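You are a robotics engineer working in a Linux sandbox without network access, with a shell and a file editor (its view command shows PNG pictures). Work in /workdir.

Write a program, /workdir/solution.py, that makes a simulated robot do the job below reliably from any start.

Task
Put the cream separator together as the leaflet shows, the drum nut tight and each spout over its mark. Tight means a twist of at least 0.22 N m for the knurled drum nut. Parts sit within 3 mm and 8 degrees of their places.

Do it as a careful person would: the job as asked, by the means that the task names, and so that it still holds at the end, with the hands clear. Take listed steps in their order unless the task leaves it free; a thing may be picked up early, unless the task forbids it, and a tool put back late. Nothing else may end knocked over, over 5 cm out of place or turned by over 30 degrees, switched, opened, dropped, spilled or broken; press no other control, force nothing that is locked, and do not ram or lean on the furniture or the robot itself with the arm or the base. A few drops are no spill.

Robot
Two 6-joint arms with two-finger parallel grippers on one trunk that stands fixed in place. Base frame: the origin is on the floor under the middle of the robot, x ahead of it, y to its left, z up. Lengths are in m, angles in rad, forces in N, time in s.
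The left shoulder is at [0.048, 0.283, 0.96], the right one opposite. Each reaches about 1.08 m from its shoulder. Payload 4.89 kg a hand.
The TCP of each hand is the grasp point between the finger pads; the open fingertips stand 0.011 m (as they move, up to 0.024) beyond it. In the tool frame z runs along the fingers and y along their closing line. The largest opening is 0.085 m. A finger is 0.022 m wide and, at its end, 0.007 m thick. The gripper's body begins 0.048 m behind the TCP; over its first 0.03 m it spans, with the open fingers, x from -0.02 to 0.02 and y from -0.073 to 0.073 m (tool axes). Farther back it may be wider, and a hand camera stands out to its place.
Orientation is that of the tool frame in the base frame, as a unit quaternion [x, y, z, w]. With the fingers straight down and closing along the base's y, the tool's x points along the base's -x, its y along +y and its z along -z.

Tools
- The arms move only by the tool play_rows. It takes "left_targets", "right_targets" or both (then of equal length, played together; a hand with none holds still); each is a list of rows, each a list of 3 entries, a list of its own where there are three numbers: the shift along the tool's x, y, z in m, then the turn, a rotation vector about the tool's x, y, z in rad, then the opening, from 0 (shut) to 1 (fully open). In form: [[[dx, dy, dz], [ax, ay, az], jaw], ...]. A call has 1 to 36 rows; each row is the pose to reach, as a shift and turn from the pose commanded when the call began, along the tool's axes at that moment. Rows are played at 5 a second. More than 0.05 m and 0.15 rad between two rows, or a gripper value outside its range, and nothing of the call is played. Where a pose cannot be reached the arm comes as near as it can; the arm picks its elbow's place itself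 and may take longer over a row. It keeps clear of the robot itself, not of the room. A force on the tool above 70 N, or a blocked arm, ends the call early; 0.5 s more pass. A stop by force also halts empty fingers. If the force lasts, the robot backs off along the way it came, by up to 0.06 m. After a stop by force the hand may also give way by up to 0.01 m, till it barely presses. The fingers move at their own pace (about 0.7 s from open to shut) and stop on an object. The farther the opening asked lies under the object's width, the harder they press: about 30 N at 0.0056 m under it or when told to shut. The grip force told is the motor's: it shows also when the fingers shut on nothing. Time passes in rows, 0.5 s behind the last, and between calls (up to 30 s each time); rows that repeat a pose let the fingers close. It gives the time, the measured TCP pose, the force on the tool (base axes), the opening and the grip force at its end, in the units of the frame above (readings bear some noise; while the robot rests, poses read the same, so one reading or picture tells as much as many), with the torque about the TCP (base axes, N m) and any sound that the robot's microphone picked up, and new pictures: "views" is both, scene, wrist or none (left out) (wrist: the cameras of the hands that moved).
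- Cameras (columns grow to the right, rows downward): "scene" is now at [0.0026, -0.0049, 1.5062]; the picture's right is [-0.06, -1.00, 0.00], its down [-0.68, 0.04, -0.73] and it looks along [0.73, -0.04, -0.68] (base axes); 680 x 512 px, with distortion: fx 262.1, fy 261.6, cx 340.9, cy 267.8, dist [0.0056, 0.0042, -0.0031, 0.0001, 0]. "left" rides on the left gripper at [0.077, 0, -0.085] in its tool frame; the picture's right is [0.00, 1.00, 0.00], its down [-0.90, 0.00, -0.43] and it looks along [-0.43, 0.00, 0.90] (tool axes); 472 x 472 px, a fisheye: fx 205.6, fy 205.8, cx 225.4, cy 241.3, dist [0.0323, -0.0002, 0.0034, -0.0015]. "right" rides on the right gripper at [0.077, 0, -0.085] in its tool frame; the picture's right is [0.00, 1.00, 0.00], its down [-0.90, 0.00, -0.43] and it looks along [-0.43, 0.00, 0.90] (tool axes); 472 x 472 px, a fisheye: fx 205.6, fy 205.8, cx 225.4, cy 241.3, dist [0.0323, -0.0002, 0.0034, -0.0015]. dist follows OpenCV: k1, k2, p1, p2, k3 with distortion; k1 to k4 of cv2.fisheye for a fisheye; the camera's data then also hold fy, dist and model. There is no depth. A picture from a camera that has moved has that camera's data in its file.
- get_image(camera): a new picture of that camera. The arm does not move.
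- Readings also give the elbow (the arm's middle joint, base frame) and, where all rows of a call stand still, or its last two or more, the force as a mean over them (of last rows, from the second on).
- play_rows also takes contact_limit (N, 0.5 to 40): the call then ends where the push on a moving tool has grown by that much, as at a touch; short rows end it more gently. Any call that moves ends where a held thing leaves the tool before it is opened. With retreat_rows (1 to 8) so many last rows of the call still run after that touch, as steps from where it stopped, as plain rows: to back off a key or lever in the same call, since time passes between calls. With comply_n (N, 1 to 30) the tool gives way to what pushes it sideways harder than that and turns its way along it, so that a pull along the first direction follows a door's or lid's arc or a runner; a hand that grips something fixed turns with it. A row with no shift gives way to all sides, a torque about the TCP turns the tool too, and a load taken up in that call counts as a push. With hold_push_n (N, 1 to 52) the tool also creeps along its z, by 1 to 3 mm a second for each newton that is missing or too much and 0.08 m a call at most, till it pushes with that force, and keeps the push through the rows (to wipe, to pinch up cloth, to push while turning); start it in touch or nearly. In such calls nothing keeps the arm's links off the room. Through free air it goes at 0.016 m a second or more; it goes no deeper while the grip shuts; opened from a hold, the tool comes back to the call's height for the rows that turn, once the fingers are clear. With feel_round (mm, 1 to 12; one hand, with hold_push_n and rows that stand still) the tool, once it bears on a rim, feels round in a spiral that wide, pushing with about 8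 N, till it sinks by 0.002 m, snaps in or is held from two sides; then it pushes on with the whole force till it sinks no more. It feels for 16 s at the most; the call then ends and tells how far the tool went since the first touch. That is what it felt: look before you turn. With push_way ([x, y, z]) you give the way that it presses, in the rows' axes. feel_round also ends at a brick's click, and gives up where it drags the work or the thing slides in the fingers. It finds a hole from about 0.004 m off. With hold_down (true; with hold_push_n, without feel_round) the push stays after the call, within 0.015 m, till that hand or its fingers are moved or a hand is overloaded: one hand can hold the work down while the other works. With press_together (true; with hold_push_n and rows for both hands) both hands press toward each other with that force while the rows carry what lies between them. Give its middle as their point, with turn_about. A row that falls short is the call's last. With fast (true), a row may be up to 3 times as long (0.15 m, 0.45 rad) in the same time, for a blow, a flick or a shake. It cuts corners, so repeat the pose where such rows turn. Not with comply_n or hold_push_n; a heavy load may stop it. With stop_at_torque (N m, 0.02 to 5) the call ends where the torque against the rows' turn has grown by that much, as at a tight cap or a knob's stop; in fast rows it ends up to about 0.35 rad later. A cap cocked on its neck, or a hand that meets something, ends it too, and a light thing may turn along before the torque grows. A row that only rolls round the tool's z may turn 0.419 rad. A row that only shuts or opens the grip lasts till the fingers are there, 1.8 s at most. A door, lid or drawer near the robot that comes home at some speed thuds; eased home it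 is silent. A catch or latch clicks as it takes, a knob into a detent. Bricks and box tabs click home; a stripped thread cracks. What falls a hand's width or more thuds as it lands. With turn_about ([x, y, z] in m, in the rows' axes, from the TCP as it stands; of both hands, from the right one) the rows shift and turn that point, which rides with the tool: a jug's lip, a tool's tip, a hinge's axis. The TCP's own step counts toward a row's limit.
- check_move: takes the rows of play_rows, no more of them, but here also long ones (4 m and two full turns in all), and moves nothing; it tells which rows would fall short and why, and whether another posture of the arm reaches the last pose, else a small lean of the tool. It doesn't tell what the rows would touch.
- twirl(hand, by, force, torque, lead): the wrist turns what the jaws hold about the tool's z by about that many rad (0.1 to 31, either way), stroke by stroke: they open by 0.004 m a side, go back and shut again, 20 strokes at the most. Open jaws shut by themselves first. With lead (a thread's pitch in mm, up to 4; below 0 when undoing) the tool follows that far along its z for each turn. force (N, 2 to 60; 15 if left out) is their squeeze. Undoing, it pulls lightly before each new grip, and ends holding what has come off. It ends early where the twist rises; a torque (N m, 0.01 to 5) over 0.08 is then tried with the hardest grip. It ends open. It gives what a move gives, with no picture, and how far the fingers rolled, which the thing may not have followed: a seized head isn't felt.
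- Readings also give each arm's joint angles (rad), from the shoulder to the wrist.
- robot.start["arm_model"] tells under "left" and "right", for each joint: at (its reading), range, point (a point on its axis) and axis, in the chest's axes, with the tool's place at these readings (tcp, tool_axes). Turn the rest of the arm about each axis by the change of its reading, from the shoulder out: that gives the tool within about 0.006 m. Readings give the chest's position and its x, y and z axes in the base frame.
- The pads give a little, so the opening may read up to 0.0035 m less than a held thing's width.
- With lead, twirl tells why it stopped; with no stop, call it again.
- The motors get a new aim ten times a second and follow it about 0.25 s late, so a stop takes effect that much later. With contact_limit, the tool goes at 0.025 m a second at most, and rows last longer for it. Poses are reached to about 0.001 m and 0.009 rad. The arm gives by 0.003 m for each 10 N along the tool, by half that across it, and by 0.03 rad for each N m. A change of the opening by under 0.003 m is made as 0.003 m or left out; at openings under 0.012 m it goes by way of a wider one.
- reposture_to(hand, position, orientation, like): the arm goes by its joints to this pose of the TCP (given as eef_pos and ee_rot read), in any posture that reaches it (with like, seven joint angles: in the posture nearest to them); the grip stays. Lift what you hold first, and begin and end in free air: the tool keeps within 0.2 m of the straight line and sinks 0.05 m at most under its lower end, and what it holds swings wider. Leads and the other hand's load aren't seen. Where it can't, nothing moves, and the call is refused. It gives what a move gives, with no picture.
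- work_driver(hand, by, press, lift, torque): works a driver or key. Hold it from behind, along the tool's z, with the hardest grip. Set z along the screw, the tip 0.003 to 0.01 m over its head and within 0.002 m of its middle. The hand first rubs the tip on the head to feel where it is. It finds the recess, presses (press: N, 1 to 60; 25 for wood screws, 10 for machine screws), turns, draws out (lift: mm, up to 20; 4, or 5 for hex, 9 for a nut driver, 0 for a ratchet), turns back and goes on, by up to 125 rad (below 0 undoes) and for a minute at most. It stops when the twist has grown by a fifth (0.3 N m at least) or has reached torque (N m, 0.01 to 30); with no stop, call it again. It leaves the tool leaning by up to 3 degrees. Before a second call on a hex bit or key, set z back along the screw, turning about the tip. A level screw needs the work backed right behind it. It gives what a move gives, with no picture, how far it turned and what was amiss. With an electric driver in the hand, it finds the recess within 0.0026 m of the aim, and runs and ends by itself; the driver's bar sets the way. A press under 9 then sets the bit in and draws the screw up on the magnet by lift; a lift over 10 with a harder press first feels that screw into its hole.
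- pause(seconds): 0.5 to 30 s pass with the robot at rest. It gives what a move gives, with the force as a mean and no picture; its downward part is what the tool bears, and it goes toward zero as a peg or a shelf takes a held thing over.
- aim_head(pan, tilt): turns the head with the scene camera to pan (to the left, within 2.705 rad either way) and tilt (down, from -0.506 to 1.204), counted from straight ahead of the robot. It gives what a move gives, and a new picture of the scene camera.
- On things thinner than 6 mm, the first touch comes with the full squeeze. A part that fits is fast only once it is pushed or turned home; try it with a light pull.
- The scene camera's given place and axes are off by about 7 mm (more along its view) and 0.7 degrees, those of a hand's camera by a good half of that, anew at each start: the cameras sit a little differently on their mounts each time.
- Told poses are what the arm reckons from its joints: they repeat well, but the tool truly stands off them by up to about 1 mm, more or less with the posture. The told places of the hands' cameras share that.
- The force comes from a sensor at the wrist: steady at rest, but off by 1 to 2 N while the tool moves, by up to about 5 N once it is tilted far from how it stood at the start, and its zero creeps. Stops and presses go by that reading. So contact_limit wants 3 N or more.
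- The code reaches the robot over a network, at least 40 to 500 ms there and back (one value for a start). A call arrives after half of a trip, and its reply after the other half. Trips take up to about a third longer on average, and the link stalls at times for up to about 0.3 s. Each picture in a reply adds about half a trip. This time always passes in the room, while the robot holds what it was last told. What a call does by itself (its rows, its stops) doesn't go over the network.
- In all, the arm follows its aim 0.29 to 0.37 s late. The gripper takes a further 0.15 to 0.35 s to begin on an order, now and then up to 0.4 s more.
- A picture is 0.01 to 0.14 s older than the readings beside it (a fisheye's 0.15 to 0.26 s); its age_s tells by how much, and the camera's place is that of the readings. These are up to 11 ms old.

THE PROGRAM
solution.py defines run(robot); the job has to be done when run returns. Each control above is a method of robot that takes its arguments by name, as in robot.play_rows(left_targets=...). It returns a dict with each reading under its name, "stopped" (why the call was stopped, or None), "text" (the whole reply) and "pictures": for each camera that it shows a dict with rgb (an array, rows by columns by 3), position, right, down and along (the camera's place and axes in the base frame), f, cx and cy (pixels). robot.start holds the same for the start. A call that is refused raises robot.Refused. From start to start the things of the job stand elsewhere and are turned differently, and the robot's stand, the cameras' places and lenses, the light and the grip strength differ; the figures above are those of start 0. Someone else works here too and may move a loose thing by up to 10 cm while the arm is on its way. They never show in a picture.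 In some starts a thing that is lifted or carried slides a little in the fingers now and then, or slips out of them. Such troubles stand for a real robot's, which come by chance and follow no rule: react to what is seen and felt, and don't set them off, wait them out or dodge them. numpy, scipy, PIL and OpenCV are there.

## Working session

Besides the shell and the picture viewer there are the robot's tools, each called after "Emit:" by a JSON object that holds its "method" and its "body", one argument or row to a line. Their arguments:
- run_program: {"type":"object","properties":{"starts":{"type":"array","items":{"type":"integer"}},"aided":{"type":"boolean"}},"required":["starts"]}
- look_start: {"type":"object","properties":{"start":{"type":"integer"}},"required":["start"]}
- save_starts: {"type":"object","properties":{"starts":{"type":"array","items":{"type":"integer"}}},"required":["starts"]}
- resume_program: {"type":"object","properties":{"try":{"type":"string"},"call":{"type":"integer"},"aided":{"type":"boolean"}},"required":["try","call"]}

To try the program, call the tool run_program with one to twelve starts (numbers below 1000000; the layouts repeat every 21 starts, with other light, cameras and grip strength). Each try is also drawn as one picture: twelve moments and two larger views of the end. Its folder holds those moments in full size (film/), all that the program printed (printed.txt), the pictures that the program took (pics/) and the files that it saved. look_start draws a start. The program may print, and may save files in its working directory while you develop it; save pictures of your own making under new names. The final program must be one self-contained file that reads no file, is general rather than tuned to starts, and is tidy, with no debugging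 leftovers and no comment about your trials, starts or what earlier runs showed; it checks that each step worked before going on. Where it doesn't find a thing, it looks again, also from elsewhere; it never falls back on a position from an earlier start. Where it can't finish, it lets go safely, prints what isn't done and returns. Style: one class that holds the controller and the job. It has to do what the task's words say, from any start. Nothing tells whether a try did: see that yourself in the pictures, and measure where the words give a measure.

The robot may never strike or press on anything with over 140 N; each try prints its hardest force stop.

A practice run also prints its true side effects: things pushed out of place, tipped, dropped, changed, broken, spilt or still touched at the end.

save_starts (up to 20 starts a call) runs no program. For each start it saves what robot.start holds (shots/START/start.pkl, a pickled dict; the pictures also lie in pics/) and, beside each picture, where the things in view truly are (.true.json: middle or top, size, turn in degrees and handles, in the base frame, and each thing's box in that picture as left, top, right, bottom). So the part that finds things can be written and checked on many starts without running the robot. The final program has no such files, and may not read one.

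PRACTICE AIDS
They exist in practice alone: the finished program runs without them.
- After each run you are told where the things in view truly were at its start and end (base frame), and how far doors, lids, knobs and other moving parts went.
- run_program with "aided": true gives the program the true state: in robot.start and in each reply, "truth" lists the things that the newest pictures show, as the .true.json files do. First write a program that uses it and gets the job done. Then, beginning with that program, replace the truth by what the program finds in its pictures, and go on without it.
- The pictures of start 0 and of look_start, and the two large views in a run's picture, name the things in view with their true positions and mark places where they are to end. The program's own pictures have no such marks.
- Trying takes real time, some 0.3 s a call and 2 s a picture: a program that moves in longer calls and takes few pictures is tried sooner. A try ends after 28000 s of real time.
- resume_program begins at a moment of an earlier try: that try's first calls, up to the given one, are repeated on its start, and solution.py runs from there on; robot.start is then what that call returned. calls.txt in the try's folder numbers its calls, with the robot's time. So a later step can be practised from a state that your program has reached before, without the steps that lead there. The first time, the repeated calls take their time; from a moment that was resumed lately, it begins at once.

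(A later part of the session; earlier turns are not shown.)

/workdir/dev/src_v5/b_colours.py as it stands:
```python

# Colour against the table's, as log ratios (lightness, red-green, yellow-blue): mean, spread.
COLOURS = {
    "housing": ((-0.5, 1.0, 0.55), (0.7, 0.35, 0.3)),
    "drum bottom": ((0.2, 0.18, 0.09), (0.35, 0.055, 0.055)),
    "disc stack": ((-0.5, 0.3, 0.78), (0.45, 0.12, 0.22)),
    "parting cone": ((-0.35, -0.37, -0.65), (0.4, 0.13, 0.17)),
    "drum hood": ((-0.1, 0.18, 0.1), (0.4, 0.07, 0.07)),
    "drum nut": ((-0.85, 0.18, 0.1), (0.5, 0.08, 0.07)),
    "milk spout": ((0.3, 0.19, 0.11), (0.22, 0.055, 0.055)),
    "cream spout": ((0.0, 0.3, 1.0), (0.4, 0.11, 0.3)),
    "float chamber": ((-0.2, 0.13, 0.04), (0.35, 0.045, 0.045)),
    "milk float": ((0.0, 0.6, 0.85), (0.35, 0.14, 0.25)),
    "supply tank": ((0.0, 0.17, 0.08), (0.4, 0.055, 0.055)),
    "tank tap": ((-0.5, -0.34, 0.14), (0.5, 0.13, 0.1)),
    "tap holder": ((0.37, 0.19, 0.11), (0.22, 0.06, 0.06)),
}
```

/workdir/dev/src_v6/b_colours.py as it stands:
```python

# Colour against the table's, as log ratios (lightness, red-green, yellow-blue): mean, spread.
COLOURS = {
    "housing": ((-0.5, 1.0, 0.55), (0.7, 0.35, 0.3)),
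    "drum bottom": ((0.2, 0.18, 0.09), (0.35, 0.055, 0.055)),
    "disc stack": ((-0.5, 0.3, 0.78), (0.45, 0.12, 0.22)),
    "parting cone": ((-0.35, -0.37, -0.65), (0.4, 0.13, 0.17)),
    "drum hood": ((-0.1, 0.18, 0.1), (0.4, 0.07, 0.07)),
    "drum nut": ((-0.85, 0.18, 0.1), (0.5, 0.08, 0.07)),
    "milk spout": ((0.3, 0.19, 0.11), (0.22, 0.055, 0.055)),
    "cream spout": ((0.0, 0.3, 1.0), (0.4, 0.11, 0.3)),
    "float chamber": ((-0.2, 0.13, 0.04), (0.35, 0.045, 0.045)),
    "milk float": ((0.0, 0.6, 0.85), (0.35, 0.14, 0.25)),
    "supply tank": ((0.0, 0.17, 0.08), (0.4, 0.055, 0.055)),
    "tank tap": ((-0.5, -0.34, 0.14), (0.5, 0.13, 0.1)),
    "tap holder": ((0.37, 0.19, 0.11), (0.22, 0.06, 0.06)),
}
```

```bash
cd /workdir && sed -n 1560,1849p solution.py
```

```text
        self.travel(backed(start, 0.06))
        if not self.move(start, 0.005, contact_limit=6):
            self.move(shifted(start, (PUSH + 0.016) * way), 0.005, contact_limit=10)
        self.move(backed(self.aim, 0.06), 0.012)
        self.find_again(name, points.mean(0) + PUSH * way)

    def sight(self, view, name):
        """Measures a loose part anew in a close picture; returns how far it has moved."""
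        model, before = self.models[name], self.poses[name]
        pose = refine([view], model, best_pose([view], model, poses_round(before, 0.004, MM))[0])
        if evidence(view, model, pose) < max(0.12, 0.45 - edge_evidence(view, model, pose)[0]):
            self.refuted.append(before)
            raise StepFailed(f"the {name} is not where it was")
        self.poses[name] = pose
        return np.linalg.norm(pose[:3, 3] - before[:3, 3])

    def approach(self, name):
        """Brings the open fingers over a loose part, following what is moved. Returns the grip."""
        for _ in range(4):
            grip, known = self.plan(name), dict(self.poses)
            if grip is None:
                self.push_aside(name)
                continue
            self.take_turn(grip.hand)
            self.opening = grip.opening
            view = self.look_from(backed(known[name] @ grip.tool, grip.approach))
            self.follow_parts([view])
            self.sight(view, name)
            if all(np.allclose(pose[:3, 3], self.poses[other][:3, 3], atol=0.006)
                   for other, pose in known.items()):
                return grip
        raise StepFailed(f"the {name} does not stay in its place")

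    def grasp(self, name):
        """Shuts the fingers on a loose part and measures how it sits between them."""
        grip, model = self.approach(name), self.models[name]
        self.settle(backed(self.poses[name] @ grip.tool, grip.approach - 0.015))
        if self.sight(self.look(), name) > 0.003:
            raise StepFailed(f"the {name} has moved")
        self.failed_grips.append(self.poses[name] @ grip.tool)
        if self.move(self.poses[name] @ grip.tool, 0.005, contact_limit=6):
            raise StepFailed(f"the fingers met something on their way to the {name}")
        self.set_opening(0)
        if not -0.004 < self.width() - grip.width < 0.006 or self.width() < 0.0005:
            raise StepFailed(f"the {name} is not between the fingers")
        self.failed_grips.pop()
        view, pose = self.look(), self.poses.pop(name)
        if pose[2, 3] == TABLE and tilt_of(pose) == 0:
            pose = refine([view], model, pose)
        else:
            pose, _ = fit_pose(view, model, view.tool @ np.linalg.inv(grip.tool), view.tool @ PADS,
                               SLIDE_SPREAD)
        model = as_seen(view, model, pose)
        self.load = SimpleNamespace(name=name, grip=grip, pose=np.linalg.inv(view.tool) @ pose,
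                                    model=model, score=edge_evidence(view, model, pose)[0])

    def lift(self):
        """Raises the load till it is clear of what it lay on or in, overhangs left aside."""
        start, name, things = self.aim, self.load.name, self.obstacles().data
        points = transform(start @ self.load.pose, self.models[name].cloud)
        below = things[things[:, 2] < points[:, 2].max() + 0.03]
        sunk = -height_over(relief_of(below), points).min()
        guard = {"contact_limit": 20} if sunk > 0.005 else {}
        if self.move(shifted(start, max(sunk + 0.012, 0.025) * UP), 0.01, **guard):
            self.move(start, 0.005, contact_limit=20)
            self.release()
            raise StepFailed(f"the {name} is caught")
        self.measure_load()

    def lower(self, target, drop):
        """Brings the load down onto a pose till it touches; returns how far above that it ends."""
        load = self.load
        for _ in range(3):
            held = load.pose
            self.settle(shifted(target, drop * UP) @ np.linalg.inv(held))
            self.measure_load()
            if load.pose is held:
                break
        goal = target @ np.linalg.inv(load.pose)
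        if load.name == "drum nut":
            load.weight = self.weight()
        self.move(shifted(goal, -0.005 * UP), 0.0025, contact_limit=6)
        return self.tool()[2, 3] - goal[2, 3]

    def release(self):
        """Lets go of the load where it is and draws the hand back."""
        load, self.load = self.load, None
        self.poses[load.name] = self.tool() @ load.pose
        self.set_opening(load.grip.opening)
        self.move(backed(self.aim, load.grip.approach), 0.012)

    def set_down(self):
        """Puts the load down on a free spot of the table, as nearly upright as its grip allows."""
        load = self.load
        poses = self.stopover(load.name, load.grip, load.pose, self.aim[:3, 3])
        if poses is None:
            raise StepFailed(f"there is no room to set the {load.name} down")
        target, rest = poses
        self.travel(shifted(target, 0.025 * UP) @ np.linalg.inv(load.pose))
        self.lower(target, 0.015)
        self.release()
        self.poses[load.name] = levelled(self.models[load.name], rest)
        if load.name == "drum nut":
            self.nut_axis = rest[:3, 2]
        if tilt_of(target) > 0.01:
            self.find_again(load.name, rest[:3, 3])

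    def seat(self):
        """Brings the load to its seat and lets go of it there."""
        load = self.load
        name, drop, seats = load.name, self.drop(load.name), self.seats(load.name, self.hand)
        tools = seats @ np.linalg.inv(load.pose)
        seat = seats[putting_merit(self.hand, tools, load.grip, self.obstacles(), drop).argmax()]
        self.travel(shifted(seat, drop * UP) @ np.linalg.inv(load.pose))
        self.measure_load()
        for x, y, slack in np.array(SEAT_TRIES) * MM:
            short = self.lower(shifted(seat, (x, y, 0)), drop - 0.006)
            if name == "drum bottom" and 0.0025 < short < 0.018:
                short = self.turn_onto_spindle(seat)
            if self.start_thread(short) if name == "drum nut" else short < slack:
                return self.finish_step(seat)
            self.move(shifted(self.aim, max(drop - short - 0.012, 0.004) * UP), 0.008)
            self.measure_load()
        raise StepFailed(f"the {name} does not go down to its seat")

    def finish_step(self, seat):
        """Lets go of the load on its seat, the nut after tightening it, and checks the result."""
        name = self.load.name
        if name == "drum nut":
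            self.tighten(seat)
        self.release()
        if not self.sits([self.look()], name, seat):
            raise StepFailed(f"the {name} does not seem to sit in its place")
        self.note_seated(name, seat)

    def note_seated(self, name, seat):
        self.poses[name], self.refuted, self.failed_grips = seat, [], []
        self.seated.append(name)

    def turn_onto_spindle(self, seat):
        """Turns the drum bottom under a light push till its socket drops over the hexagon."""
        start, things, yaws = self.aim, self.obstacles(), np.arange(1, 31) * 0.04
        way = max((turned(start, sign * yaws, seat[:3, 3]) for sign in (1, -1)),
                  key=lambda tools: merit(self.hand, tools, self.load.grip.opening, things).min())
        self.play(way, hold_push_n=6, stop_at_torque=0.12, push_way=(-start[2, :3]).tolist())
        self.move(shifted(self.aim, -0.02 * UP), 0.0025, contact_limit=8)
        return (self.tool() @ self.load.pose)[2, 3] - seat[2, 3]

    def weight(self):
        """The downward force on the tool at rest."""
        self.reading = self.robot.pause(seconds=0.6)
        return -self.reading[self.hand + "_contact_force"][2]

    def start_thread(self, short):
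        """Turns the nut on the stud's end; returns whether it then holds against a light pull."""
        if short > (NUT_START - STEPS["drum nut"] + 4.5) * MM:
            return False
        start = self.aim
        self.play([start @ pose_of(yaw=0.1 * row) for row in range(1, 21)], hold_push_n=6,
                  stop_at_torque=0.15)
        turned_in = self.aim
        if short + (turned_in - start)[2, 3] < 0.004:
            self.put_nut_aside()
        self.move(shifted(turned_in, 0.007 * UP), 0.003)
        if self.weight() > self.load.weight + NUT_PULL:
            self.move(turned_in, 0.002)
            return True
        self.move(shifted(start, 0.007 * UP))
        return False

    def put_nut_aside(self):
        """Takes off a nut that slides freely on the stud, as it does when it is upside down."""
        self.lift()
        self.set_down()
        self.nut_axis = -UP
        raise StepFailed("the drum nut is upside down")

    def twirl(self, **options):
        self.reading = self.robot.twirl(hand=self.hand, force=20, **options)
        self.aim, self.opening = self.tool(), min(self.width(), FULL_OPENING)
        return self.reading["stopped"]

    def tighten(self, seat):
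        """Screws the nut down till the twist is reached."""
        load, self.load = self.load, None
        for _ in range(4):
            stopped = self.twirl(by=20, torque=NUT_TWIST, lead=NUT_PITCH)
            if stopped:
                break
        else:
            self.set_opening(0)
            self.load = load
            self.put_nut_aside()
        if "rose to the torque" not in stopped:
            raise StepFailed("the drum nut has not come tight")
        if (self.aim @ load.pose)[2, 3] - seat[2, 3] > 0.005:
            self.twirl(by=-15, lead=-NUT_PITCH)
            raise StepFailed("the drum nut sticks on its thread")
        self.load = load

    def recover(self):
        """After a failed step: sets down what is held, or frees the fingers."""
        if self.load:
            self.lift()
            self.set_down()
        else:
            self.set_opening(min(self.width() + SPARE_OPENING, FULL_OPENING))
            self.move(backed(self.aim, 0.05), 0.01)

    # The job

    def attempt(self, name):
        """Takes a part and seats it, or puts it down more handily, unless it is there already."""
        pose, seat = self.poses[name], self.seats(name, self.hand)[0]
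        if name == "drum nut" and self.in_place(name, pose, (NUT_START - STEPS[name] + 1) * MM):
            self.poses[name] = at_height(seat, pose[2, 3])
            self.grasp(name)
            self.finish_step(seat)
        elif name == self.due() and self.in_place(name, pose):
            self.note_seated(name, seat)
        else:
            self.grasp(name)
            self.lift()
            if name == self.due() and not self.load.grip.detour:
                self.seat()
            else:
                self.set_down()

    def due(self):
        return list(STEPS)[len(self.seated)]

    def next_part(self):
        """The last of the parts that lie loose on the stack, or else the one that is due."""
        offsets = {name: (self.poses[name] - self.poses["housing"])[:3, 3] for name in self.loose()}
        piled = [name for name in STEPS if name in offsets
                 and np.hypot(*offsets[name][:2]) < 0.08 and offsets[name][2] > 0.06]
        return piled[-1] if piled else self.due()

    def take_stock(self, name):
        """After a mishap with a part: frees the hand, finds the part and inspects the stack."""
        for _ in range(3):
            pose = self.poses[name] if name in self.seated else self.poses.pop(name, self.tool())
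            near = pose[:3, 3]
            with suppress(StepFailed):
                self.recover()
                if name not in self.poses:
                    self.find_again(name, near)
                return self.inspect()
        raise StepFailed(f"the {name} is lost")

    def assemble(self):
        self.overview()
        views = []
        for hand in HANDS:
            self.take_turn(hand)
            self.calibrate()
            views += self.survey(hand)
        self.find_parts(views, [name for name in OUTLINES if name != "housing"])
        for name in STEPS:
            if name not in self.poses:
                with suppress(StepFailed):
                    self.find_again(name)
        for _ in range(len(STEPS) + SPARE_ATTEMPTS):
            name = self.next_part()
            try:
                if name not in self.poses:
                    self.find_again(name)
                self.attempt(name)
                self.inspect()
            except StepFailed as failure:
                print(f"Trying again: {failure}.")
                self.take_stock(name)
            if len(self.seated) == len(STEPS):
                return
        raise StepFailed(f"the {self.due()} could not be seated")

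    def run(self):
        try:
            self.assemble()
        except (StepFailed, self.robot.Refused) as failure:
            print(f"Stopped: {failure}.")
            print("Not in place:", ", ".join(name for name in STEPS if name not in self.seated))
            with suppress(StepFailed, self.robot.Refused):
                self.recover()
        with suppress(StepFailed):
            self.park()


def run(robot):
    SeparatorAssembler(robot).run()
```

Emit:
{"method": "run_program", "body": {
  "starts": [211,212,213,215,218,220,221,222,224,237,250,251]
}}

```text
start 211: the program ran to its end; ended at 946 s after 367 calls; force stops 0; side effects: none; picture: runs/024_start211/film.png
truly, at the start (base frame, m): drum bottom middle [0.753, 0.2, 0.779], turned 4.0 degrees; disc stack middle [0.703, 0.082, 0.764], turned -127.0 degrees; parting cone middle [0.658, 0.498, 0.758], turned 126.0 degrees; drum hood middle [0.936, 0.073, 0.77], turned 162.0 degrees; milk spout middle [0.647, -0.167, 0.754], turned -42.0 degrees; cream spout middle [1.012, 0.281, 0.754], turned -107.0 degrees; float chamber middle [0.846, -0.244, 0.76], turned -7.0 degrees; milk float middle [0.79, 0.464, 0.752], turned 11.0 degrees; supply tank middle [0.901, -0.455, 0.781], turned 66.0 degrees; tank tap middle [0.631, -0.344, 0.785], turned -63.0 degrees; knurled drum nut middle [0.623, 0.275, 0.747], turned 108.0 degrees; tap holder middle [0.695, -0.39, 0.756], turned -90.0 degrees
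truly, at the end (base frame, m): milk spout middle [0.778, 0.028, 0.854], turned -140.0 degrees; cream spout middle [0.777, -0.027, 0.876], turned -41.0 degrees; float chamber middle [0.8, 0.0, 0.904], turned 13.0 degrees; milk float middle [0.8, 0.0, 0.913], turned -29.0 degrees; supply tank middle [0.8, 0.0, 0.959], turned 106.0 degrees; tank tap middle [0.799, 0.0, 0.977], turned -33.0 degrees; tap holder middle [0.695, -0.39, 0.756], turned -90.0 degrees

start 212: the program ran to its end; ended at 1287 s after 469 calls; force stops 0; side effects: none; picture: runs/024_start212/film.png
truly, at the start (base frame, m): drum bottom middle [0.655, 0.0, 0.779], turned 84.0 degrees; disc stack middle [0.738, 0.194, 0.764], turned 133.0 degrees; parting cone middle [0.772, 0.326, 0.758], turned -76.0 degrees; drum hood middle [0.941, 0.017, 0.77], turned 25.0 degrees; milk spout middle [0.667, -0.215, 0.754], turned 31.0 degrees; cream spout middle [0.992, 0.319, 0.754], turned 83.0 degrees; float chamber middle [0.865, -0.144, 0.76], turned -94.0 degrees; milk float middle [0.632, 0.411, 0.752], turned -119.0 degrees; supply tank middle [0.931, -0.373, 0.781], turned -113.0 degrees; tank tap middle [0.748, -0.536, 0.785], turned -91.0 degrees; knurled drum nut middle [0.834, 0.502, 0.747], turned 77.0 degrees; tap holder middle [0.695, -0.39, 0.756], turned -90.0 degrees
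truly, at the end (base frame, m): milk spout middle [0.777, 0.027, 0.854], turned -139.0 degrees; cream spout middle [0.776, -0.028, 0.876], turned -40.0 degrees; float chamber middle [0.8, 0.0, 0.904], turned -84.0 degrees; milk float middle [0.8, 0.0, 0.913], turned -99.0 degrees; supply tank middle [0.8, 0.0, 0.959], turned -93.0 degrees; tank tap middle [0.8, 0.0, 0.977], turned -51.0 degrees; tap holder middle [0.695, -0.39, 0.756], turned -90.0 degrees
Trying again: the drum bottom is not where it was.
Trying again: the cream spout slipped out of the fingers.
Trying again: the cream spout slipped out of the fingers.

start 213: the program ran to its end; ended at 1054 s after 397 calls; force stops 0; side effects: none; picture: runs/024_start213/film.png
truly, at the start (base frame, m): drum bottom middle [0.836, 0.144, 0.779], turned 70.0 degrees; disc stack middle [0.975, 0.091, 0.764], turned -38.0 degrees; parting cone middle [0.701, 0.41, 0.758], turned -84.0 degrees; drum hood middle [0.654, -0.008, 0.77], turned 109.0 degrees; milk spout middle [0.716, -0.236, 0.754], turned -109.0 degrees; cream spout middle [1.044, 0.327, 0.754], turned -18.0 degrees; float chamber middle [0.933, -0.176, 0.76], turned -122.0 degrees; milk float middle [0.87, 0.522, 0.752], turned 148.0 degrees; supply tank middle [0.86, -0.471, 0.781], turned -108.0 degrees; tank tap middle [0.948, -0.312, 0.785], turned 41.0 degrees; knurled drum nut middle [0.856, 0.317, 0.747], turned 21.0 degrees; tap holder middle [0.695, -0.39, 0.756], turned -90.0 degrees
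truly, at the end (base frame, m): milk spout middle [0.777, 0.027, 0.854], turned -140.0 degrees; cream spout middle [0.778, -0.028, 0.876], turned -39.0 degrees; float chamber middle [0.801, 0.0, 0.904], turned -102.0 degrees; milk float middle [0.8, 0.0, 0.913], turned 178.0 degrees; supply tank middle [0.801, 0.0, 0.959], turned -68.0 degrees; tank tap middle [0.8, 0.0, 0.977], turned 61.0 degrees; tap holder middle [0.695, -0.39, 0.756], turned -90.0 degrees

start 215: the program ran to its end; ended at 1097 s after 444 calls; force stops 0; side effects: none; picture: runs/024_start215/film.png
truly, at the start (base frame, m): drum bottom middle [0.637, 0.184, 0.779], turned 24.0 degrees; disc stack middle [0.644, 0.463, 0.764], turned -102.0 degrees; parting cone middle [0.74, 0.562, 0.758], turned 180.0 degrees; drum hood middle [0.941, 0.142, 0.77], turned 60.0 degrees; milk spout middle [0.684, -0.182, 0.754], turned -49.0 degrees; cream spout middle [0.924, 0.468, 0.754], turned -135.0 degrees; float chamber middle [0.939, -0.044, 0.76], turned -61.0 degrees; milk float middle [0.733, 0.425, 0.752], turned -155.0 degrees; supply tank middle [0.926, -0.418, 0.781], turned 159.0 degrees; tank tap middle [0.849, -0.231, 0.785], turned 78.0 degrees; knurled drum nut middle [0.739, 0.199, 0.747], turned -101.0 degrees; tap holder middle [0.695, -0.34, 0.756], turned -90.0 degrees
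truly, at the end (base frame, m): milk spout middle [0.777, 0.076, 0.854], turned -140.0 degrees; cream spout middle [0.776, 0.022, 0.876], turned -41.0 degrees; float chamber middle [0.8, 0.05, 0.904], turned -50.0 degrees; milk float middle [0.8, 0.05, 0.913], turned 147.0 degrees; supply tank middle [0.8, 0.05, 0.959], turned -176.0 degrees; tank tap middle [0.8, 0.05, 0.977], turned 98.0 degrees; tap holder middle [0.695, -0.34, 0.756], turned -90.0 degrees
Trying again: the milk float slipped out of the fingers.
Trying again: the supply tank slipped out of the fingers.

start 218: the program ran to its end; ended at 1077 s after 429 calls; force stops 0; side effects: none; picture: runs/024_start218/film.png
truly, at the start (base frame, m): drum bottom middle [0.956, 0.113, 0.779], turned -132.0 degrees; disc stack middle [0.656, 0.289, 0.764], turned 72.0 degrees; parting cone middle [0.741, 0.452, 0.758], turned 110.0 degrees; drum hood middle [0.839, 0.248, 0.77], turned -95.0 degrees; milk spout middle [0.674, -0.073, 0.754], turned 173.0 degrees; cream spout middle [1.021, 0.307, 0.754], turned 111.0 degrees; float chamber middle [0.888, -0.124, 0.76], turned -8.0 degrees; milk float middle [0.929, 0.464, 0.752], turned -45.0 degrees; supply tank middle [0.864, -0.353, 0.781], turned -55.0 degrees; tank tap middle [0.692, -0.406, 0.785], turned 177.0 degrees; knurled drum nut middle [0.703, 0.174, 0.747], turned 80.0 degrees; tap holder middle [0.695, -0.34, 0.756], turned -90.0 degrees
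truly, at the end (base frame, m): milk spout middle [0.778, 0.078, 0.854], turned -140.0 degrees; cream spout middle [0.777, 0.022, 0.876], turned -40.0 degrees; float chamber middle [0.8, 0.049, 0.904], turned 3.0 degrees; milk float middle [0.801, 0.05, 0.913], turned -75.0 degrees; supply tank middle [0.801, 0.05, 0.959], turned -40.0 degrees; tank tap middle [0.8, 0.05, 0.977], turned -143.0 degrees; tap holder middle [0.695, -0.34, 0.756], turned -90.0 degrees
Trying again: the drum bottom is not where it was.
Trying again: the cream spout slipped out of the fingers.

start 220: the program ran to its end; ended at 962 s after 374 calls; force stops 0; side effects: none; picture: runs/024_start220/film.png
truly, at the start (base frame, m): drum bottom middle [0.668, 0.082, 0.779], turned -38.0 degrees; disc stack middle [0.849, 0.22, 0.764], turned -36.0 degrees; parting cone middle [0.754, 0.437, 0.758], turned -154.0 degrees; drum hood middle [0.936, 0.096, 0.77], turned 150.0 degrees; milk spout middle [0.715, -0.157, 0.754], turned -179.0 degrees; cream spout middle [0.984, 0.395, 0.754], turned 84.0 degrees; float chamber middle [0.9, -0.164, 0.76], turned 177.0 degrees; milk float middle [0.728, 0.325, 0.752], turned 117.0 degrees; supply tank middle [0.982, -0.363, 0.781], turned -105.0 degrees; tank tap middle [0.785, -0.412, 0.785], turned 75.0 degrees; knurled drum nut middle [0.637, 0.366, 0.747], turned 106.0 degrees; tap holder middle [0.695, -0.34, 0.756], turned -90.0 degrees
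truly, at the end (base frame, m): milk spout middle [0.777, 0.078, 0.854], turned -140.0 degrees; cream spout middle [0.777, 0.022, 0.876], turned -39.0 degrees; float chamber middle [0.8, 0.05, 0.904], turned -173.0 degrees; milk float middle [0.8, 0.05, 0.913], turned 24.0 degrees; supply tank middle [0.8, 0.05, 0.959], turned -93.0 degrees; tank tap middle [0.8, 0.05, 0.977], turned 123.0 degrees; tap holder middle [0.695, -0.34, 0.756], turned -90.0 degrees

start 221: the program ran to its end; ended at 1075 s after 465 calls; force stops 0; side effects: none; picture: runs/024_start221/film.png
truly, at the start (base frame, m): drum bottom middle [0.627, 0.133, 0.779], turned 86.0 degrees; disc stack middle [0.679, 0.272, 0.764], turned -16.0 degrees; parting cone middle [0.898, 0.362, 0.758], turned 174.0 degrees; drum hood middle [0.828, 0.199, 0.77], turned 101.0 degrees; milk spout middle [0.686, -0.243, 0.754], turned 7.0 degrees; cream spout middle [1.065, 0.236, 0.754], turned 145.0 degrees; float chamber middle [0.872, -0.17, 0.76], turned 44.0 degrees; milk float middle [0.722, 0.477, 0.752], turned 33.0 degrees; supply tank middle [0.883, -0.405, 0.781], turned -92.0 degrees; tank tap middle [0.74, -0.507, 0.785], turned 44.0 degrees; knurled drum nut middle [0.818, 0.329, 0.747], turned 73.0 degrees; tap holder middle [0.695, -0.39, 0.756], turned -90.0 degrees
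truly, at the end (base frame, m): milk spout middle [0.777, 0.028, 0.854], turned -139.0 degrees; cream spout middle [0.777, -0.028, 0.876], turned -41.0 degrees; float chamber middle [0.8, 0.0, 0.904], turned 54.0 degrees; milk float middle [0.8, 0.0, 0.913], turned 2.0 degrees; supply tank middle [0.8, 0.0, 0.959], turned -43.0 degrees; tank tap middle [0.8, 0.0, 0.977], turned 84.0 degrees; tap holder middle [0.695, -0.39, 0.756], turned -90.0 degrees
Trying again: the cream spout slipped out of the fingers.
Trying again: the supply tank slipped out of the fingers.

start 222: the program ran to its end; ended at 1229 s after 507 calls; force stops 0; side effects: none; picture: runs/024_start222/film.png
truly, at the start (base frame, m): drum bottom middle [0.701, 0.154, 0.779], turned 112.0 degrees; disc stack middle [0.731, 0.336, 0.764], turned 167.0 degrees; parting cone middle [0.635, 0.297, 0.758], turned -89.0 degrees; drum hood middle [0.644, 0.013, 0.77], turned -148.0 degrees; milk spout middle [0.656, -0.224, 0.754], turned -56.0 degrees; cream spout middle [0.968, 0.216, 0.754], turned 147.0 degrees; float chamber middle [0.933, -0.156, 0.76], turned 96.0 degrees; milk float middle [0.717, 0.477, 0.752], turned 173.0 degrees; supply tank middle [0.905, -0.374, 0.781], turned -20.0 degrees; tank tap middle [0.821, -0.189, 0.785], turned -123.0 degrees; knurled drum nut middle [0.644, 0.397, 0.747], turned 61.0 degrees; tap holder middle [0.695, -0.39, 0.756], turned -90.0 degrees
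truly, at the end (base frame, m): milk spout middle [0.777, 0.028, 0.854], turned -140.0 degrees; cream spout middle [0.777, -0.027, 0.876], turned -41.0 degrees; float chamber middle [0.8, 0.0, 0.904], turned 118.0 degrees; milk float middle [0.799, 0.0, 0.913], turned 133.0 degrees; supply tank middle [0.8, 0.0, 0.959], turned -2.0 degrees; tank tap middle [0.799, -0.001, 0.977], turned -103.0 degrees; tap holder middle [0.695, -0.39, 0.756], turned -90.0 degrees
Trying again: the drum bottom is caught.
Trying again: the cream spout is not between the fingers.
Trying again: the cream spout slipped out of the fingers.

start 224: the program ran to its end; ended at 1151 s after 479 calls; force stops 0; side effects: none; picture: runs/024_start224/film.png
truly, at the start (base frame, m): drum bottom middle [0.67, 0.146, 0.779], turned -42.0 degrees; disc stack middle [0.877, 0.384, 0.764], turned -97.0 degrees; parting cone middle [0.7, 0.395, 0.758], turned -81.0 degrees; drum hood middle [0.903, 0.11, 0.77], turned -63.0 degrees; milk spout middle [0.67, -0.156, 0.754], turned -62.0 degrees; cream spout middle [1.028, 0.303, 0.754], turned 174.0 degrees; float chamber middle [0.92, -0.159, 0.76], turned 0.0 degrees; milk float middle [0.795, 0.205, 0.752], turned 90.0 degrees; supply tank middle [0.871, -0.472, 0.781], turned 62.0 degrees; tank tap middle [0.819, -0.301, 0.785], turned 46.0 degrees; knurled drum nut middle [0.882, 0.527, 0.747], turned 40.0 degrees; tap holder middle [0.695, -0.39, 0.756], turned -90.0 degrees
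truly, at the end (base frame, m): milk spout middle [0.777, 0.027, 0.854], turned -140.0 degrees; cream spout middle [0.777, -0.027, 0.876], turned -40.0 degrees; float chamber middle [0.8, 0.0, 0.904], turned 10.0 degrees; supply tank middle [0.8, 0.0, 0.959], turned 102.0 degrees; tank tap middle [0.8, 0.0, 0.977], turned -16.0 degrees; tap holder middle [0.695, -0.39, 0.756], turned -90.0 degrees
Trying again: the tank tap slipped out of the fingers.
Trying again: the tank tap does not seem to sit in its place.

start 237: the program ran to its end; ended at 1079 s after 445 calls; force stops 0; side effects: none; picture: runs/024_start237/film.png
truly, at the start (base frame, m): drum bottom middle [0.662, 0.189, 0.779], turned 83.0 degrees; disc stack middle [0.661, -0.028, 0.764], turned -99.0 degrees; parting cone middle [0.67, 0.402, 0.758], turned -14.0 degrees; drum hood middle [0.778, 0.132, 0.77], turned 6.0 degrees; milk spout middle [0.7, -0.22, 0.754], turned 5.0 degrees; cream spout middle [0.927, 0.274, 0.754], turned -171.0 degrees; float chamber middle [0.862, -0.289, 0.76], turned -90.0 degrees; milk float middle [0.981, 0.087, 0.752], turned -81.0 degrees; supply tank middle [0.869, -0.533, 0.781], turned 162.0 degrees; tank tap middle [0.611, -0.356, 0.75], turned -155.0 degrees; knurled drum nut middle [1.057, 0.152, 0.747], turned 172.0 degrees; tap holder middle [0.663, -0.404, 0.756], turned -119.0 degrees
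truly, at the end (base frame, m): milk spout middle [0.777, -0.022, 0.854], turned -140.0 degrees; cream spout middle [0.776, -0.078, 0.876], turned -40.0 degrees; float chamber middle [0.8, -0.05, 0.904], turned -70.0 degrees; supply tank middle [0.8, -0.05, 0.959], turned -168.0 degrees; tank tap middle [0.799, -0.05, 0.977], turned 35.0 degrees; tap holder middle [0.663, -0.404, 0.756], turned -119.0 degrees
Trying again: the tank tap does not seem to sit in its place.

start 250: the program ran to its end; ended at 959 s after 367 calls; force stops 0; side effects: none; picture: runs/024_start250/film.png
truly, at the start (base frame, m): drum bottom middle [0.704, 0.268, 0.779], turned -168.0 degrees; disc stack middle [0.808, 0.589, 0.764], turned -96.0 degrees; parting cone middle [0.694, 0.63, 0.758], turned 10.0 degrees; drum hood middle [0.888, 0.199, 0.77], turned 162.0 degrees; milk spout middle [0.669, -0.061, 0.754], turned -7.0 degrees; cream spout middle [0.98, 0.347, 0.754], turned 85.0 degrees; float chamber middle [0.856, -0.089, 0.76], turned 138.0 degrees; milk float middle [0.603, 0.334, 0.752], turned 78.0 degrees; supply tank middle [0.876, -0.323, 0.781], turned 52.0 degrees; tank tap middle [0.721, -0.214, 0.785], turned 141.0 degrees; knurled drum nut middle [0.68, 0.392, 0.747], turned -130.0 degrees; tap holder middle [0.695, -0.29, 0.756], turned -90.0 degrees
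truly, at the end (base frame, m): milk spout middle [0.776, 0.127, 0.854], turned -140.0 degrees; cream spout middle [0.777, 0.072, 0.876], turned -40.0 degrees; float chamber middle [0.8, 0.1, 0.904], turned 148.0 degrees; milk float middle [0.8, 0.101, 0.913], turned 108.0 degrees; supply tank middle [0.8, 0.1, 0.959], turned 83.0 degrees; tank tap middle [0.8, 0.1, 0.977], turned 171.0 degrees

start 251: the simulator could not run this start; take another
```

```bash
cd /workdir && cmp solution.py dev/solution_v6.py && echo same; cat dev/sum.py; cat dev/build.sh; ls runs/024_start222 runs/024_start222/film; for s in 211 212 213 215 218 220 221 222 224 237 250; do echo "== $s"; grep -i "twirl" runs/024_start$s/calls.txt | cut -c1-260; done
```

```text
same
import sys,re,glob
for d in sorted(glob.glob(f'/workdir/runs/{sys.argv[1]}_start*'),key=lambda s:int(s.split('start')[-1])):
    if len(sys.argv)>2 and d.split('start')[-1] not in sys.argv[2:]: continue
    out=[]; cur=None; seated=0
    def num(s): return ','.join(str(round(float(x))) for x in s.split())
    for l in open(d+'/trace.txt'):
        m=re.match(r'#(\d+) t=\d+ +(.*)',l)
        if not m:
            if 'Error' in l: out.append('  '+l.strip()[:150])
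            continue
        n,t=m.groups()
        if t.startswith('DROP'):
            m=re.match(r'DROP (\w+ \w+) (\S+) \[(.*?)\]',t); x=[float(v) for v in m[3].split()]
            cur=f'  #{n} {m[1]} r{(x[0]**2+x[1]**2)**.5:.0f} z{x[2]:.0f}:'
        elif t.startswith('FAILED') and 'was dropped' not in t:
            cur=(cur or f'  #{n}')+' !'+re.sub(r'the (drum|disc|parting|milk|cream|float|supply|tank) \w+ ?','',t[7:])[:24].strip()
        elif t.startswith('locate') and cur is not None:
            m=re.match(r'locate \w+ \w+ (\S+) \[(.*?)\] tilt (\S+) yaw \S+ (?:true \[(.*?)\] tilt (\S+))?',t)
            same=m[4] and abs(float(m[3])-float(m[5]))<4 and float(m[5])<3 and max(abs(float(a)-float(b)) for a,b in zip(m[2].split(),m[4].split()))<4
            cur+=f' <{m[1][1:]} {num(m[2])}/{float(m[3]):.0f}'+(' ok' if same else f' T{num(m[4])}/{m[5]}' if m[4] else ' T?')+'>'
        elif t.startswith('PLAN') and cur is not None:
            m=re.match(r'PLAN \w+ \w+ (\w)\w+ value (\S+) detour (\d) w (\d+) lean (\d+) world (\d+)',t); cur+=f' {m[1]}{m[3]}w{m[4]}l{m[5]}^{m[6]}'
        elif t.startswith('PUSH'): cur=(cur or f'  #{n}')+' PUSH'
        elif t.startswith('SET DOWN') and cur is not None: cur+=' put'
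        elif t.startswith('TIGHT') and cur is not None: cur+=' tight'
        elif t.startswith('SEATED'):
            seated+=1
            if cur: out.append(cur[:420]+' OK')
            cur=None
    if cur: out.append(cur[:520]+' LOST')
    easy=[o for o in out if re.fullmatch(r'  #\d+ [\w ]+ r\d+ z\d+: <\S+ \S+ ok>( [lr]0\S+)? OK',o)]
    print(d.split('/')[-1],'seated',seated,'easy',len(easy)); print('\n'.join(o for o in out if o not in easy))
#!/bin/bash
cd /workdir
cat src/a_head.py src/b_colours.py src/b_job.py src/c_funcs.py src/d_kin.py src/e_class.py > dev/final.py
if [ "$1" = final ]; then cp dev/final.py solution.py; else cat dev/final.py dev/debug.py $1 > solution.py; fi
python -m py_compile solution.py && wc -l solution.py
runs/024_start222:
calls.txt
film
film.png
pics
printed.txt
solution.py

runs/024_start222/film:
00_0s.png
01_36s.png
02_62s.png
03_112s.png
04_145s.png
05_232s.png
06_292s.png
07_522s.png
08_652s.png
09_916s.png
10_1077s.png
11_1229s.png
== 211
156 383.5 s twirl
157 450.7 s twirl
158 489.4 s twirl
== 212
175 472.9 s twirl
176 540.0 s twirl
177 577.8 s twirl
== 213
153 396.6 s twirl
154 463.1 s twirl
155 501.6 s twirl
== 215
146 351.4 s twirl
147 418.8 s twirl
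148 456.7 s twirl
== 218
174 427.2 s twirl
175 492.0 s twirl
176 527.6 s twirl
== 220
161 395.4 s twirl
162 463.2 s twirl
163 501.0 s twirl
== 221
168 368.6 s twirl
169 433.0 s twirl
170 469.7 s twirl
== 222
180 416.4 s twirl
181 483.8 s twirl
182 522.0 s twirl
== 224
159 366.5 s twirl
160 432.1 s twirl
161 470.1 s twirl
== 237
202 464.0 s twirl
203 532.0 s twirl
204 569.7 s twirl
== 250
158 392.4 s twirl
159 460.7 s twirl
160 499.8 s twirl
```

View /workdir/runs/024_start222/film.png

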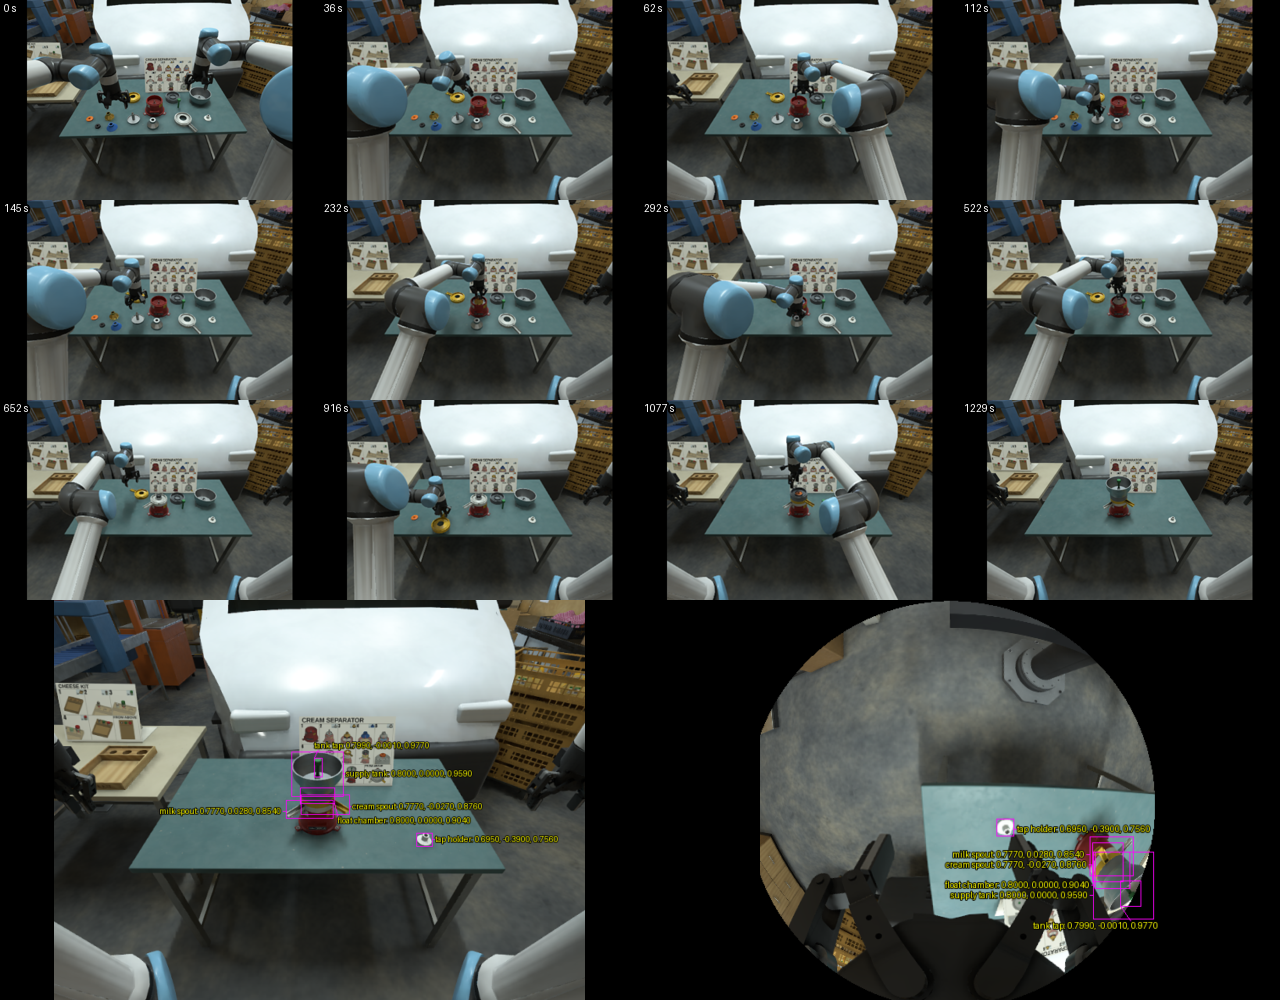

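```bash
cd /workdir && cat runs/024_start222/printed.txt; sed -n 30,90p runs/024_start222/calls.txt | cut -c1-200; ls runs/024_start222/pics | grep png | tr '\n' ' '
```

```text
Trying again: the drum bottom is caught.
Trying again: the cream spout is not between the fingers.
Trying again: the cream spout slipped out of the fingers.
30 69.4 s play_rows
31 69.5 s get_image
32 73.5 s play_rows
33 74.4 s play_rows
34 74.5 s get_image
35 78.8 s play_rows
36 79.8 s play_rows
37 79.8 s get_image
38 83.2 s play_rows
39 84.2 s play_rows
40 84.3 s get_image
41 98.8 s play_rows
42 103.4 s play_rows
43 104.3 s play_rows
44 104.5 s get_image
45 106.2 s play_rows
46 107.4 s play_rows
47 107.5 s get_image
48 111.8 s play_rows
49 113.6 s play_rows
50 113.7 s get_image
51 115.7 s play_rows
52 116.8 s pause
53 118.3 s play_rows
54 119.4 s pause
55 121.2 s play_rows
56 123.8 s play_rows
57 125.5 s play_rows
58 127.9 s play_rows
59 133.7 s play_rows
60 134.7 s play_rows
61 134.7 s get_image
62 139.2 s play_rows
63 140.2 s play_rows
64 140.3 s get_image
65 144.9 s play_rows
66 145.9 s play_rows
67 145.9 s get_image
68 150.4 s play_rows
69 151.4 s play_rows
70 151.5 s get_image
71 167.7 s play_rows
72 168.7 s play_rows
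73 168.8 s get_image
74 170.5 s play_rows
75 171.6 s play_rows
76 172.8 s play_rows
77 172.9 s get_image
78 177.1 s play_rows
79 179.1 s play_rows
80 179.2 s get_image
81 181.3 s play_rows
82 181.4 s get_image
83 184.9 s play_rows
84 185.0 s get_image
85 186.4 s play_rows
86 187.6 s play_rows
87 188.8 s play_rows
88 188.9 s get_image
89 194.3 s play_rows
90 195.4 s pause
000_left.png 000_right.png 000_scene.png 004_scene.png 008_left.png 012_left.png 016_left.png 020_left.png 024_left.png 028_left.png 033_right.png 037_right.png 041_right.png 045_right.png 049_right.png 052_right.png 058_left.png 061_left.png 065_left.png 079_left.png 082_left.png 086_left.png 089_left.png 093_left.png 097_left.png 101_left.png 103_left.png 105_left.png 110_left.png 116_left.png 119_left.png 123_left.png 127_left.png 129_left.png 131_left.png 133_left.png 140_left.png 144_left.png 148_left.png 151_left.png 153_left.png 156_left.png 160_left.png 166_left.png 169_left.png 171_left.png 174_left.png 177_left.png 179_left.png 181_left.png 188_left.png 191_left.png 193_left.png 197_left.png 199_left.png 201_left.png 203_left.png 220_left.png 224_right.png 228_right.png 231_right.png 234_right.png 237_right.png 241_right.png 247_right.png 251_right.png 254_right.png 257_right.png 260_right.png 265_left.png 269_left.png 277_left.png 281_left.png 284_left.png 287_left.png 292_right.png 295_right.png 298_right.png 301_right.png 305_left.png 310_left.png 313_left.png 315_left.png 320_left.png 328_right.png 332_right.png 335_right.png 338_right.png 342_left.png 346_left.png 349_left.png 351_left.png 359_left.png 362_left.png 365_left.png 368_left.png 373_right.png 376_right.png 379_right.png 382_right.png 386_left.png 389_left.png 392_left.png 394_left.png 398_left.png 400_left.png 405_left.png 409_right.png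 412_right.png 415_right.png 419_right.png 422_right.png 426_right.png 429_right.png 431_right.png 433_right.png 435_right.png 440_right.png 443_right.png 446_right.png 450_right.png 453_right.png 457_left.png 461_left.png 464_left.png 466_left.png 468_left.png 470_left.png 475_left.png 480_right.png 483_right.png 486_right.png 489_right.png 492_right.png 494_right.png 497_right.png 499_right.png 501_right.png 503_right.png 508_right.png 512_right.png 515_right.png 518_right.png 521_right.png 525_right.png 527_right.png 530_right.png 532_right.png 534_right.png 537_right.png 544_right.png 547_right.png 550_right.png 553_right.png 556_right.png 
```

```bash
cd /workdir && for s in 211 212 213 215 218 220 221 222 224 237 250; do echo "== $s"; cat runs/024_start$s/printed.txt | cut -c1-200; grep -v "play_rows$\|get_image$\|twirl$\|pause$\|aim_head$" runs/024_start$s/calls.txt | cut -c1-200 | head -12; done; ls runs/024_start251 2>/dev/null; cat dev/debug.py
```

```text
== 211
== 212
Trying again: the drum bottom is not where it was.
Trying again: the cream spout slipped out of the fingers.
Trying again: the cream spout slipped out of the fingers.
== 213
== 215
Trying again: the milk float slipped out of the fingers.
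Trying again: the supply tank slipped out of the fingers.
== 218
Trying again: the drum bottom is not where it was.
Trying again: the cream spout slipped out of the fingers.
== 220
== 221
Trying again: the cream spout slipped out of the fingers.
Trying again: the supply tank slipped out of the fingers.
== 222
Trying again: the drum bottom is caught.
Trying again: the cream spout is not between the fingers.
Trying again: the cream spout slipped out of the fingers.
== 224
Trying again: the tank tap slipped out of the fingers.
Trying again: the tank tap does not seem to sit in its place.
== 237
Trying again: the tank tap does not seem to sit in its place.
== 250
pics
printed.txt
solution.py


# ---- development wrapper ----
import pickle, re, time, traceback
np.set_printoptions(precision=1, suppress=True, linewidth=220)
INSPECT_ALL = False
TRACE = open('trace.txt', 'w')


def true_pose(t):
    """Only for upright things."""
    c = np.array(t['centre'][:2])
    if 'spout' in t['name']:
        a = np.radians(t['yaw']); c = c + 0.036 * np.array([-np.sin(a), np.cos(a)])
    return pose_of([*c, t['foot_top_z'][0]], np.radians(t['yaw'] - 90))


class Spy:
    def __init__(s, robot):
        s._r = robot; s.start = robot.start; s.Refused = robot.Refused; s.n = 0; s.truth = {}; s.last = None; s.t = 0
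    def __getattr__(s, k):
        f = getattr(s._r, k)
        def call(**kw):
            rep = f(**kw); s.n += 1; s.last = rep; s.t = rep.get('time', s.t)
            if rep.get('pictures'):
                s.truth = {t['name'].replace('knurled ', ''): t for t in rep.get('truth') or []}
            lines = [l[:200] for l in rep['text'].split('\n') if not l.startswith(('left', 'right', 'chest', 'head', 'time', 'stops so')) and 'as much as was asked' not in l]
            if lines and k not in ('get_image', 'aim_head') and (rep.get('stopped') or k == 'twirl' or 'sound' in rep['text'].lower() or 'heard' in rep['text'].lower() or 'short' in rep['text']):
                print(f'   #{s.n} {k} ', lines, file=TRACE, flush=True)
            return rep
        return call


class Debug(SeparatorAssembler):
    def __init__(s, robot):
        super().__init__(Spy(robot)); s.log = []; s.view = None; s.inspected = []
    def say(s, *a):
        print(f'#{s.robot.n} t={s.robot.t:.0f}', *a, file=TRACE, flush=True)
    def look(s):
        v = s.view = super().look(); hand = s.hand
        s.log.append(dict(n=s.robot.n, hand=hand, pic={k: x for k, x in s.robot.last['pictures'][hand].items() if k != 'rgb'}, tool=v.tool, mount=s.mount[hand], width=s.width(),
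                          table=s.table_colour[hand], truth=s.robot.last.get('truth'), poses=dict(s.poses), load=dict(name=s.load.name, pose=s.load.pose, score=s.load.score, width=s.load.grip.width) if s.load else None, housing=dict(s.housing),
                          seated=list(s.seated), why='<'.join(f.name for f in traceback.extract_stack()[-2:-7:-1])))
        return v
    def tr(s, name):
        t = s.robot.truth.get(name)
        if not t: return ''
        return f"true {(true_pose(t)[:3, 3] - s.poses['housing'][:3, 3]) * 1000} tilt {t['tilt']} yaw {t['yaw'] - 90}"
    def rel(s, pose):
        return f"{(pose[:3, 3] - s.poses['housing'][:3, 3]) * 1000} tilt {np.degrees(tilt_of(pose)):.1f} yaw {np.degrees(yaw_of(pose)):.0f}"
    def overview(s):
        super().overview(); sp = table_spots(); sp = sp[inset(s.table, sp) > 0]; s.say('table', sp.min(0)[:2] * 1000, sp.max(0)[:2] * 1000, 'leaflet', s.leaflet.min(0)[:2] * 1000, s.leaflet.max(0)[:2] * 1000)
    def calibrate(s):
        super().calibrate(); hand = s.hand
        s.say('cal', hand, change_between(CAMERA_MOUNT, s.mount[hand]) * 1000, s.housing[hand][:3, 3] * 1000, {k: float(round(np.degrees(v), 1)) for k, v in s.marks.items()})
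    def find_parts(s, views, names):
        t = time.time(); super().find_parts(views, names)
        s.say('found', f'{time.time() - t:.1f}s', 'missing', [n for n in names if n not in s.poses])
    def find_again(s, name, near=None):
        s.say('FIND AGAIN', name, near); super().find_again(name, near)
        s.say('FOUND', name, s.rel(s.poses[name]), s.tr(name))
    def finish_step(s, seat):
        name = s.load.name
        try:
            super().finish_step(seat)
        finally:
            v, m, p = s.view, s.models[name], seat; f = fit_freely([v], m, p)
            s.say('  check', name, f'edge {edge_evidence(v, m, p)[0]:.2f} share {edge_evidence(v, m, p)[1]:.2f} fit {edge_evidence(v, m, f)[0]:.2f}', change_between(p, f) * 1000, s.tr(name))
    def sits(s, views, name, seat):
        r = super().sits(views, name, seat); m = s.models[name]
        if len(views) > 1 or not r:
            f = fit_freely(views, m, seat)
            s.say('  sits', name, r, 'edge', np.array([edge_evidence(v, m, f) for v in views]).T.ravel() * 100, change_between(seat, f) * 1000, s.tr(name))
        return r
    def look_round(s, place):
        s.round = super().look_round(place); return s.round
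    def inspect(s):
        n = len(s.seated); super().inspect()
        if n > 5:
            out = []
            for name in s.marks:
                if name in s.seated:
                    p, sc = best_pose(s.round, ring_and_channel(s.models[name])[1], spun(s.poses[name], all_round(0.75)))
                    out += [name, f'{sc:.2f} {np.degrees(wrap(yaw_of(p) - s.marks[name])):.1f}', s.tr(name)[-12:]]
            s.say('INSPECT', n, len(s.seated), *out)
    def weight(s):
        w = super().weight(); s.say('  weight', w, s.rel(s.tool())); return w
    def note_seated(s, name, seat):
        super().note_seated(name, seat); s.say('SEATED', name, s.tr(name))
        if INSPECT_ALL and len(s.seated) < 11 and name not in s.inspected:
            s.inspected.append(name); s.inspect()
    def find_near(s, name, place):
        t = time.time(); pose, score = super().find_near(name, place)
        s.say('  locate', name, f'{score:.2f}', s.rel(pose), s.tr(name), f'{time.time() - t:.1f}s'); return pose, score
    def twirl(s, **k):
        r = super().twirl(**k); s.say('  twirl', k, r, s.rel(s.tool()), 'T', np.array(s.reading[s.hand + '_wrist_torque']) * 1000); return r
    def sight(s, view, name):
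        try:
            return super().sight(view, name)
        finally:
            m, p = s.models[name], s.poses[name]
            s.say('  sight', name, f'ev {evidence(view, m, p):.2f} edge {edge_evidence(view, m, p)[0]:.2f}', s.rel(p), s.tr(name))
    def measure_load(s):
        before = s.load.pose; super().measure_load(); v, m = s.view, s.load.model
        s.log[-1]['after'] = s.load.pose
        s.say('  load', s.load.name, f'{s.load.score:.2f} {edge_evidence(v, m, v.tool @ before)[0]:.2f} {edge_evidence(v, m, v.tool @ s.load.pose)[0]:.2f}',
              'kept' if before is s.load.pose else f'SLID {change_between(before, s.load.pose) * 1000}', 'at', s.rel(s.tool() @ s.load.pose), s.tr(s.load.name))
    def plan(s, name):
        t = time.time(); p = super().plan(name)
        if p is None: s.say('NOPLAN', name, s.rel(s.poses[name])); return None
        s.say('PLAN', name, p.hand, f'value {p.value:.2f} detour {p.detour} w {p.width * 1000:.0f} lean {180 - np.degrees(tilt_of(p.tool)):.0f} world {180 - np.degrees(tilt_of(s.poses[name] @ p.tool)):.0f}', 'radial' * p.radial, 'handicap' * (p.handicap > 0), s.rel(s.poses[name]), f'{time.time() - t:.1f}s')
        return p
    def move(s, goal, *a, **k):
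        r = super().move(goal, *a, **k)
        if 'contact_limit' in k:
            s.say('  guarded', bool(r), 'off goal', (s.tool()[:3, 3] - goal[:3, 3]) * 1000, 'F', np.array(s.reading[s.hand + '_contact_force']))
        return r
    def play(s, tools, **k):
        if k.get('contact_limit') == 8 and traceback.extract_stack()[-2].name == 'travel': s.say('TIGHT PATH')
        tools, load = list(tools), s.load
        try:
            return super().play(tools, **k)
        except StepFailed:
            if load and not s.load:
                m = re.search(r'row (\d+)', s.reading['text']); row = min(int(m[1]), len(tools)) if m else 0
                s.say('DROP', load.name, f'{row}/{len(tools)}', s.rel(s.tool() @ load.pose), traceback.extract_stack()[-3].name)
            raise
    def set_opening(s, o):
        super().set_opening(o)
        s.say('  jaw', f'{o * 1000:.0f} -> {s.width() * 1000:.1f}', 'grip', s.reading[s.hand + '_grasp_force'], 'F', np.array(s.reading[s.hand + '_contact_force']))
    def push_aside(s, name):
        s.say('PUSH', name); super().push_aside(name)
    def recover(s):
        s.say('RECOVER', s.why); super().recover()
    def set_down(s):
        name = s.load.name; super().set_down(); s.say('SET DOWN', name, s.rel(s.poses[name]))


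def run(robot):
    job = Debug(robot); t = time.time()
    def init(self, text):
        Exception.__init__(self, text); job.why = text; job.say('FAILED', text)
    StepFailed.__init__ = init
    try:
        job.run()
    except Exception:
        print(traceback.format_exc()[-500:]); job.say(traceback.format_exc())
    finally:
        print('seated', len(job.seated), 'calls', job.robot.n, 'time', job.robot.t, 'real', round(time.time() - t))
        pickle.dump(job.log, open('log.pkl', 'wb'))
```

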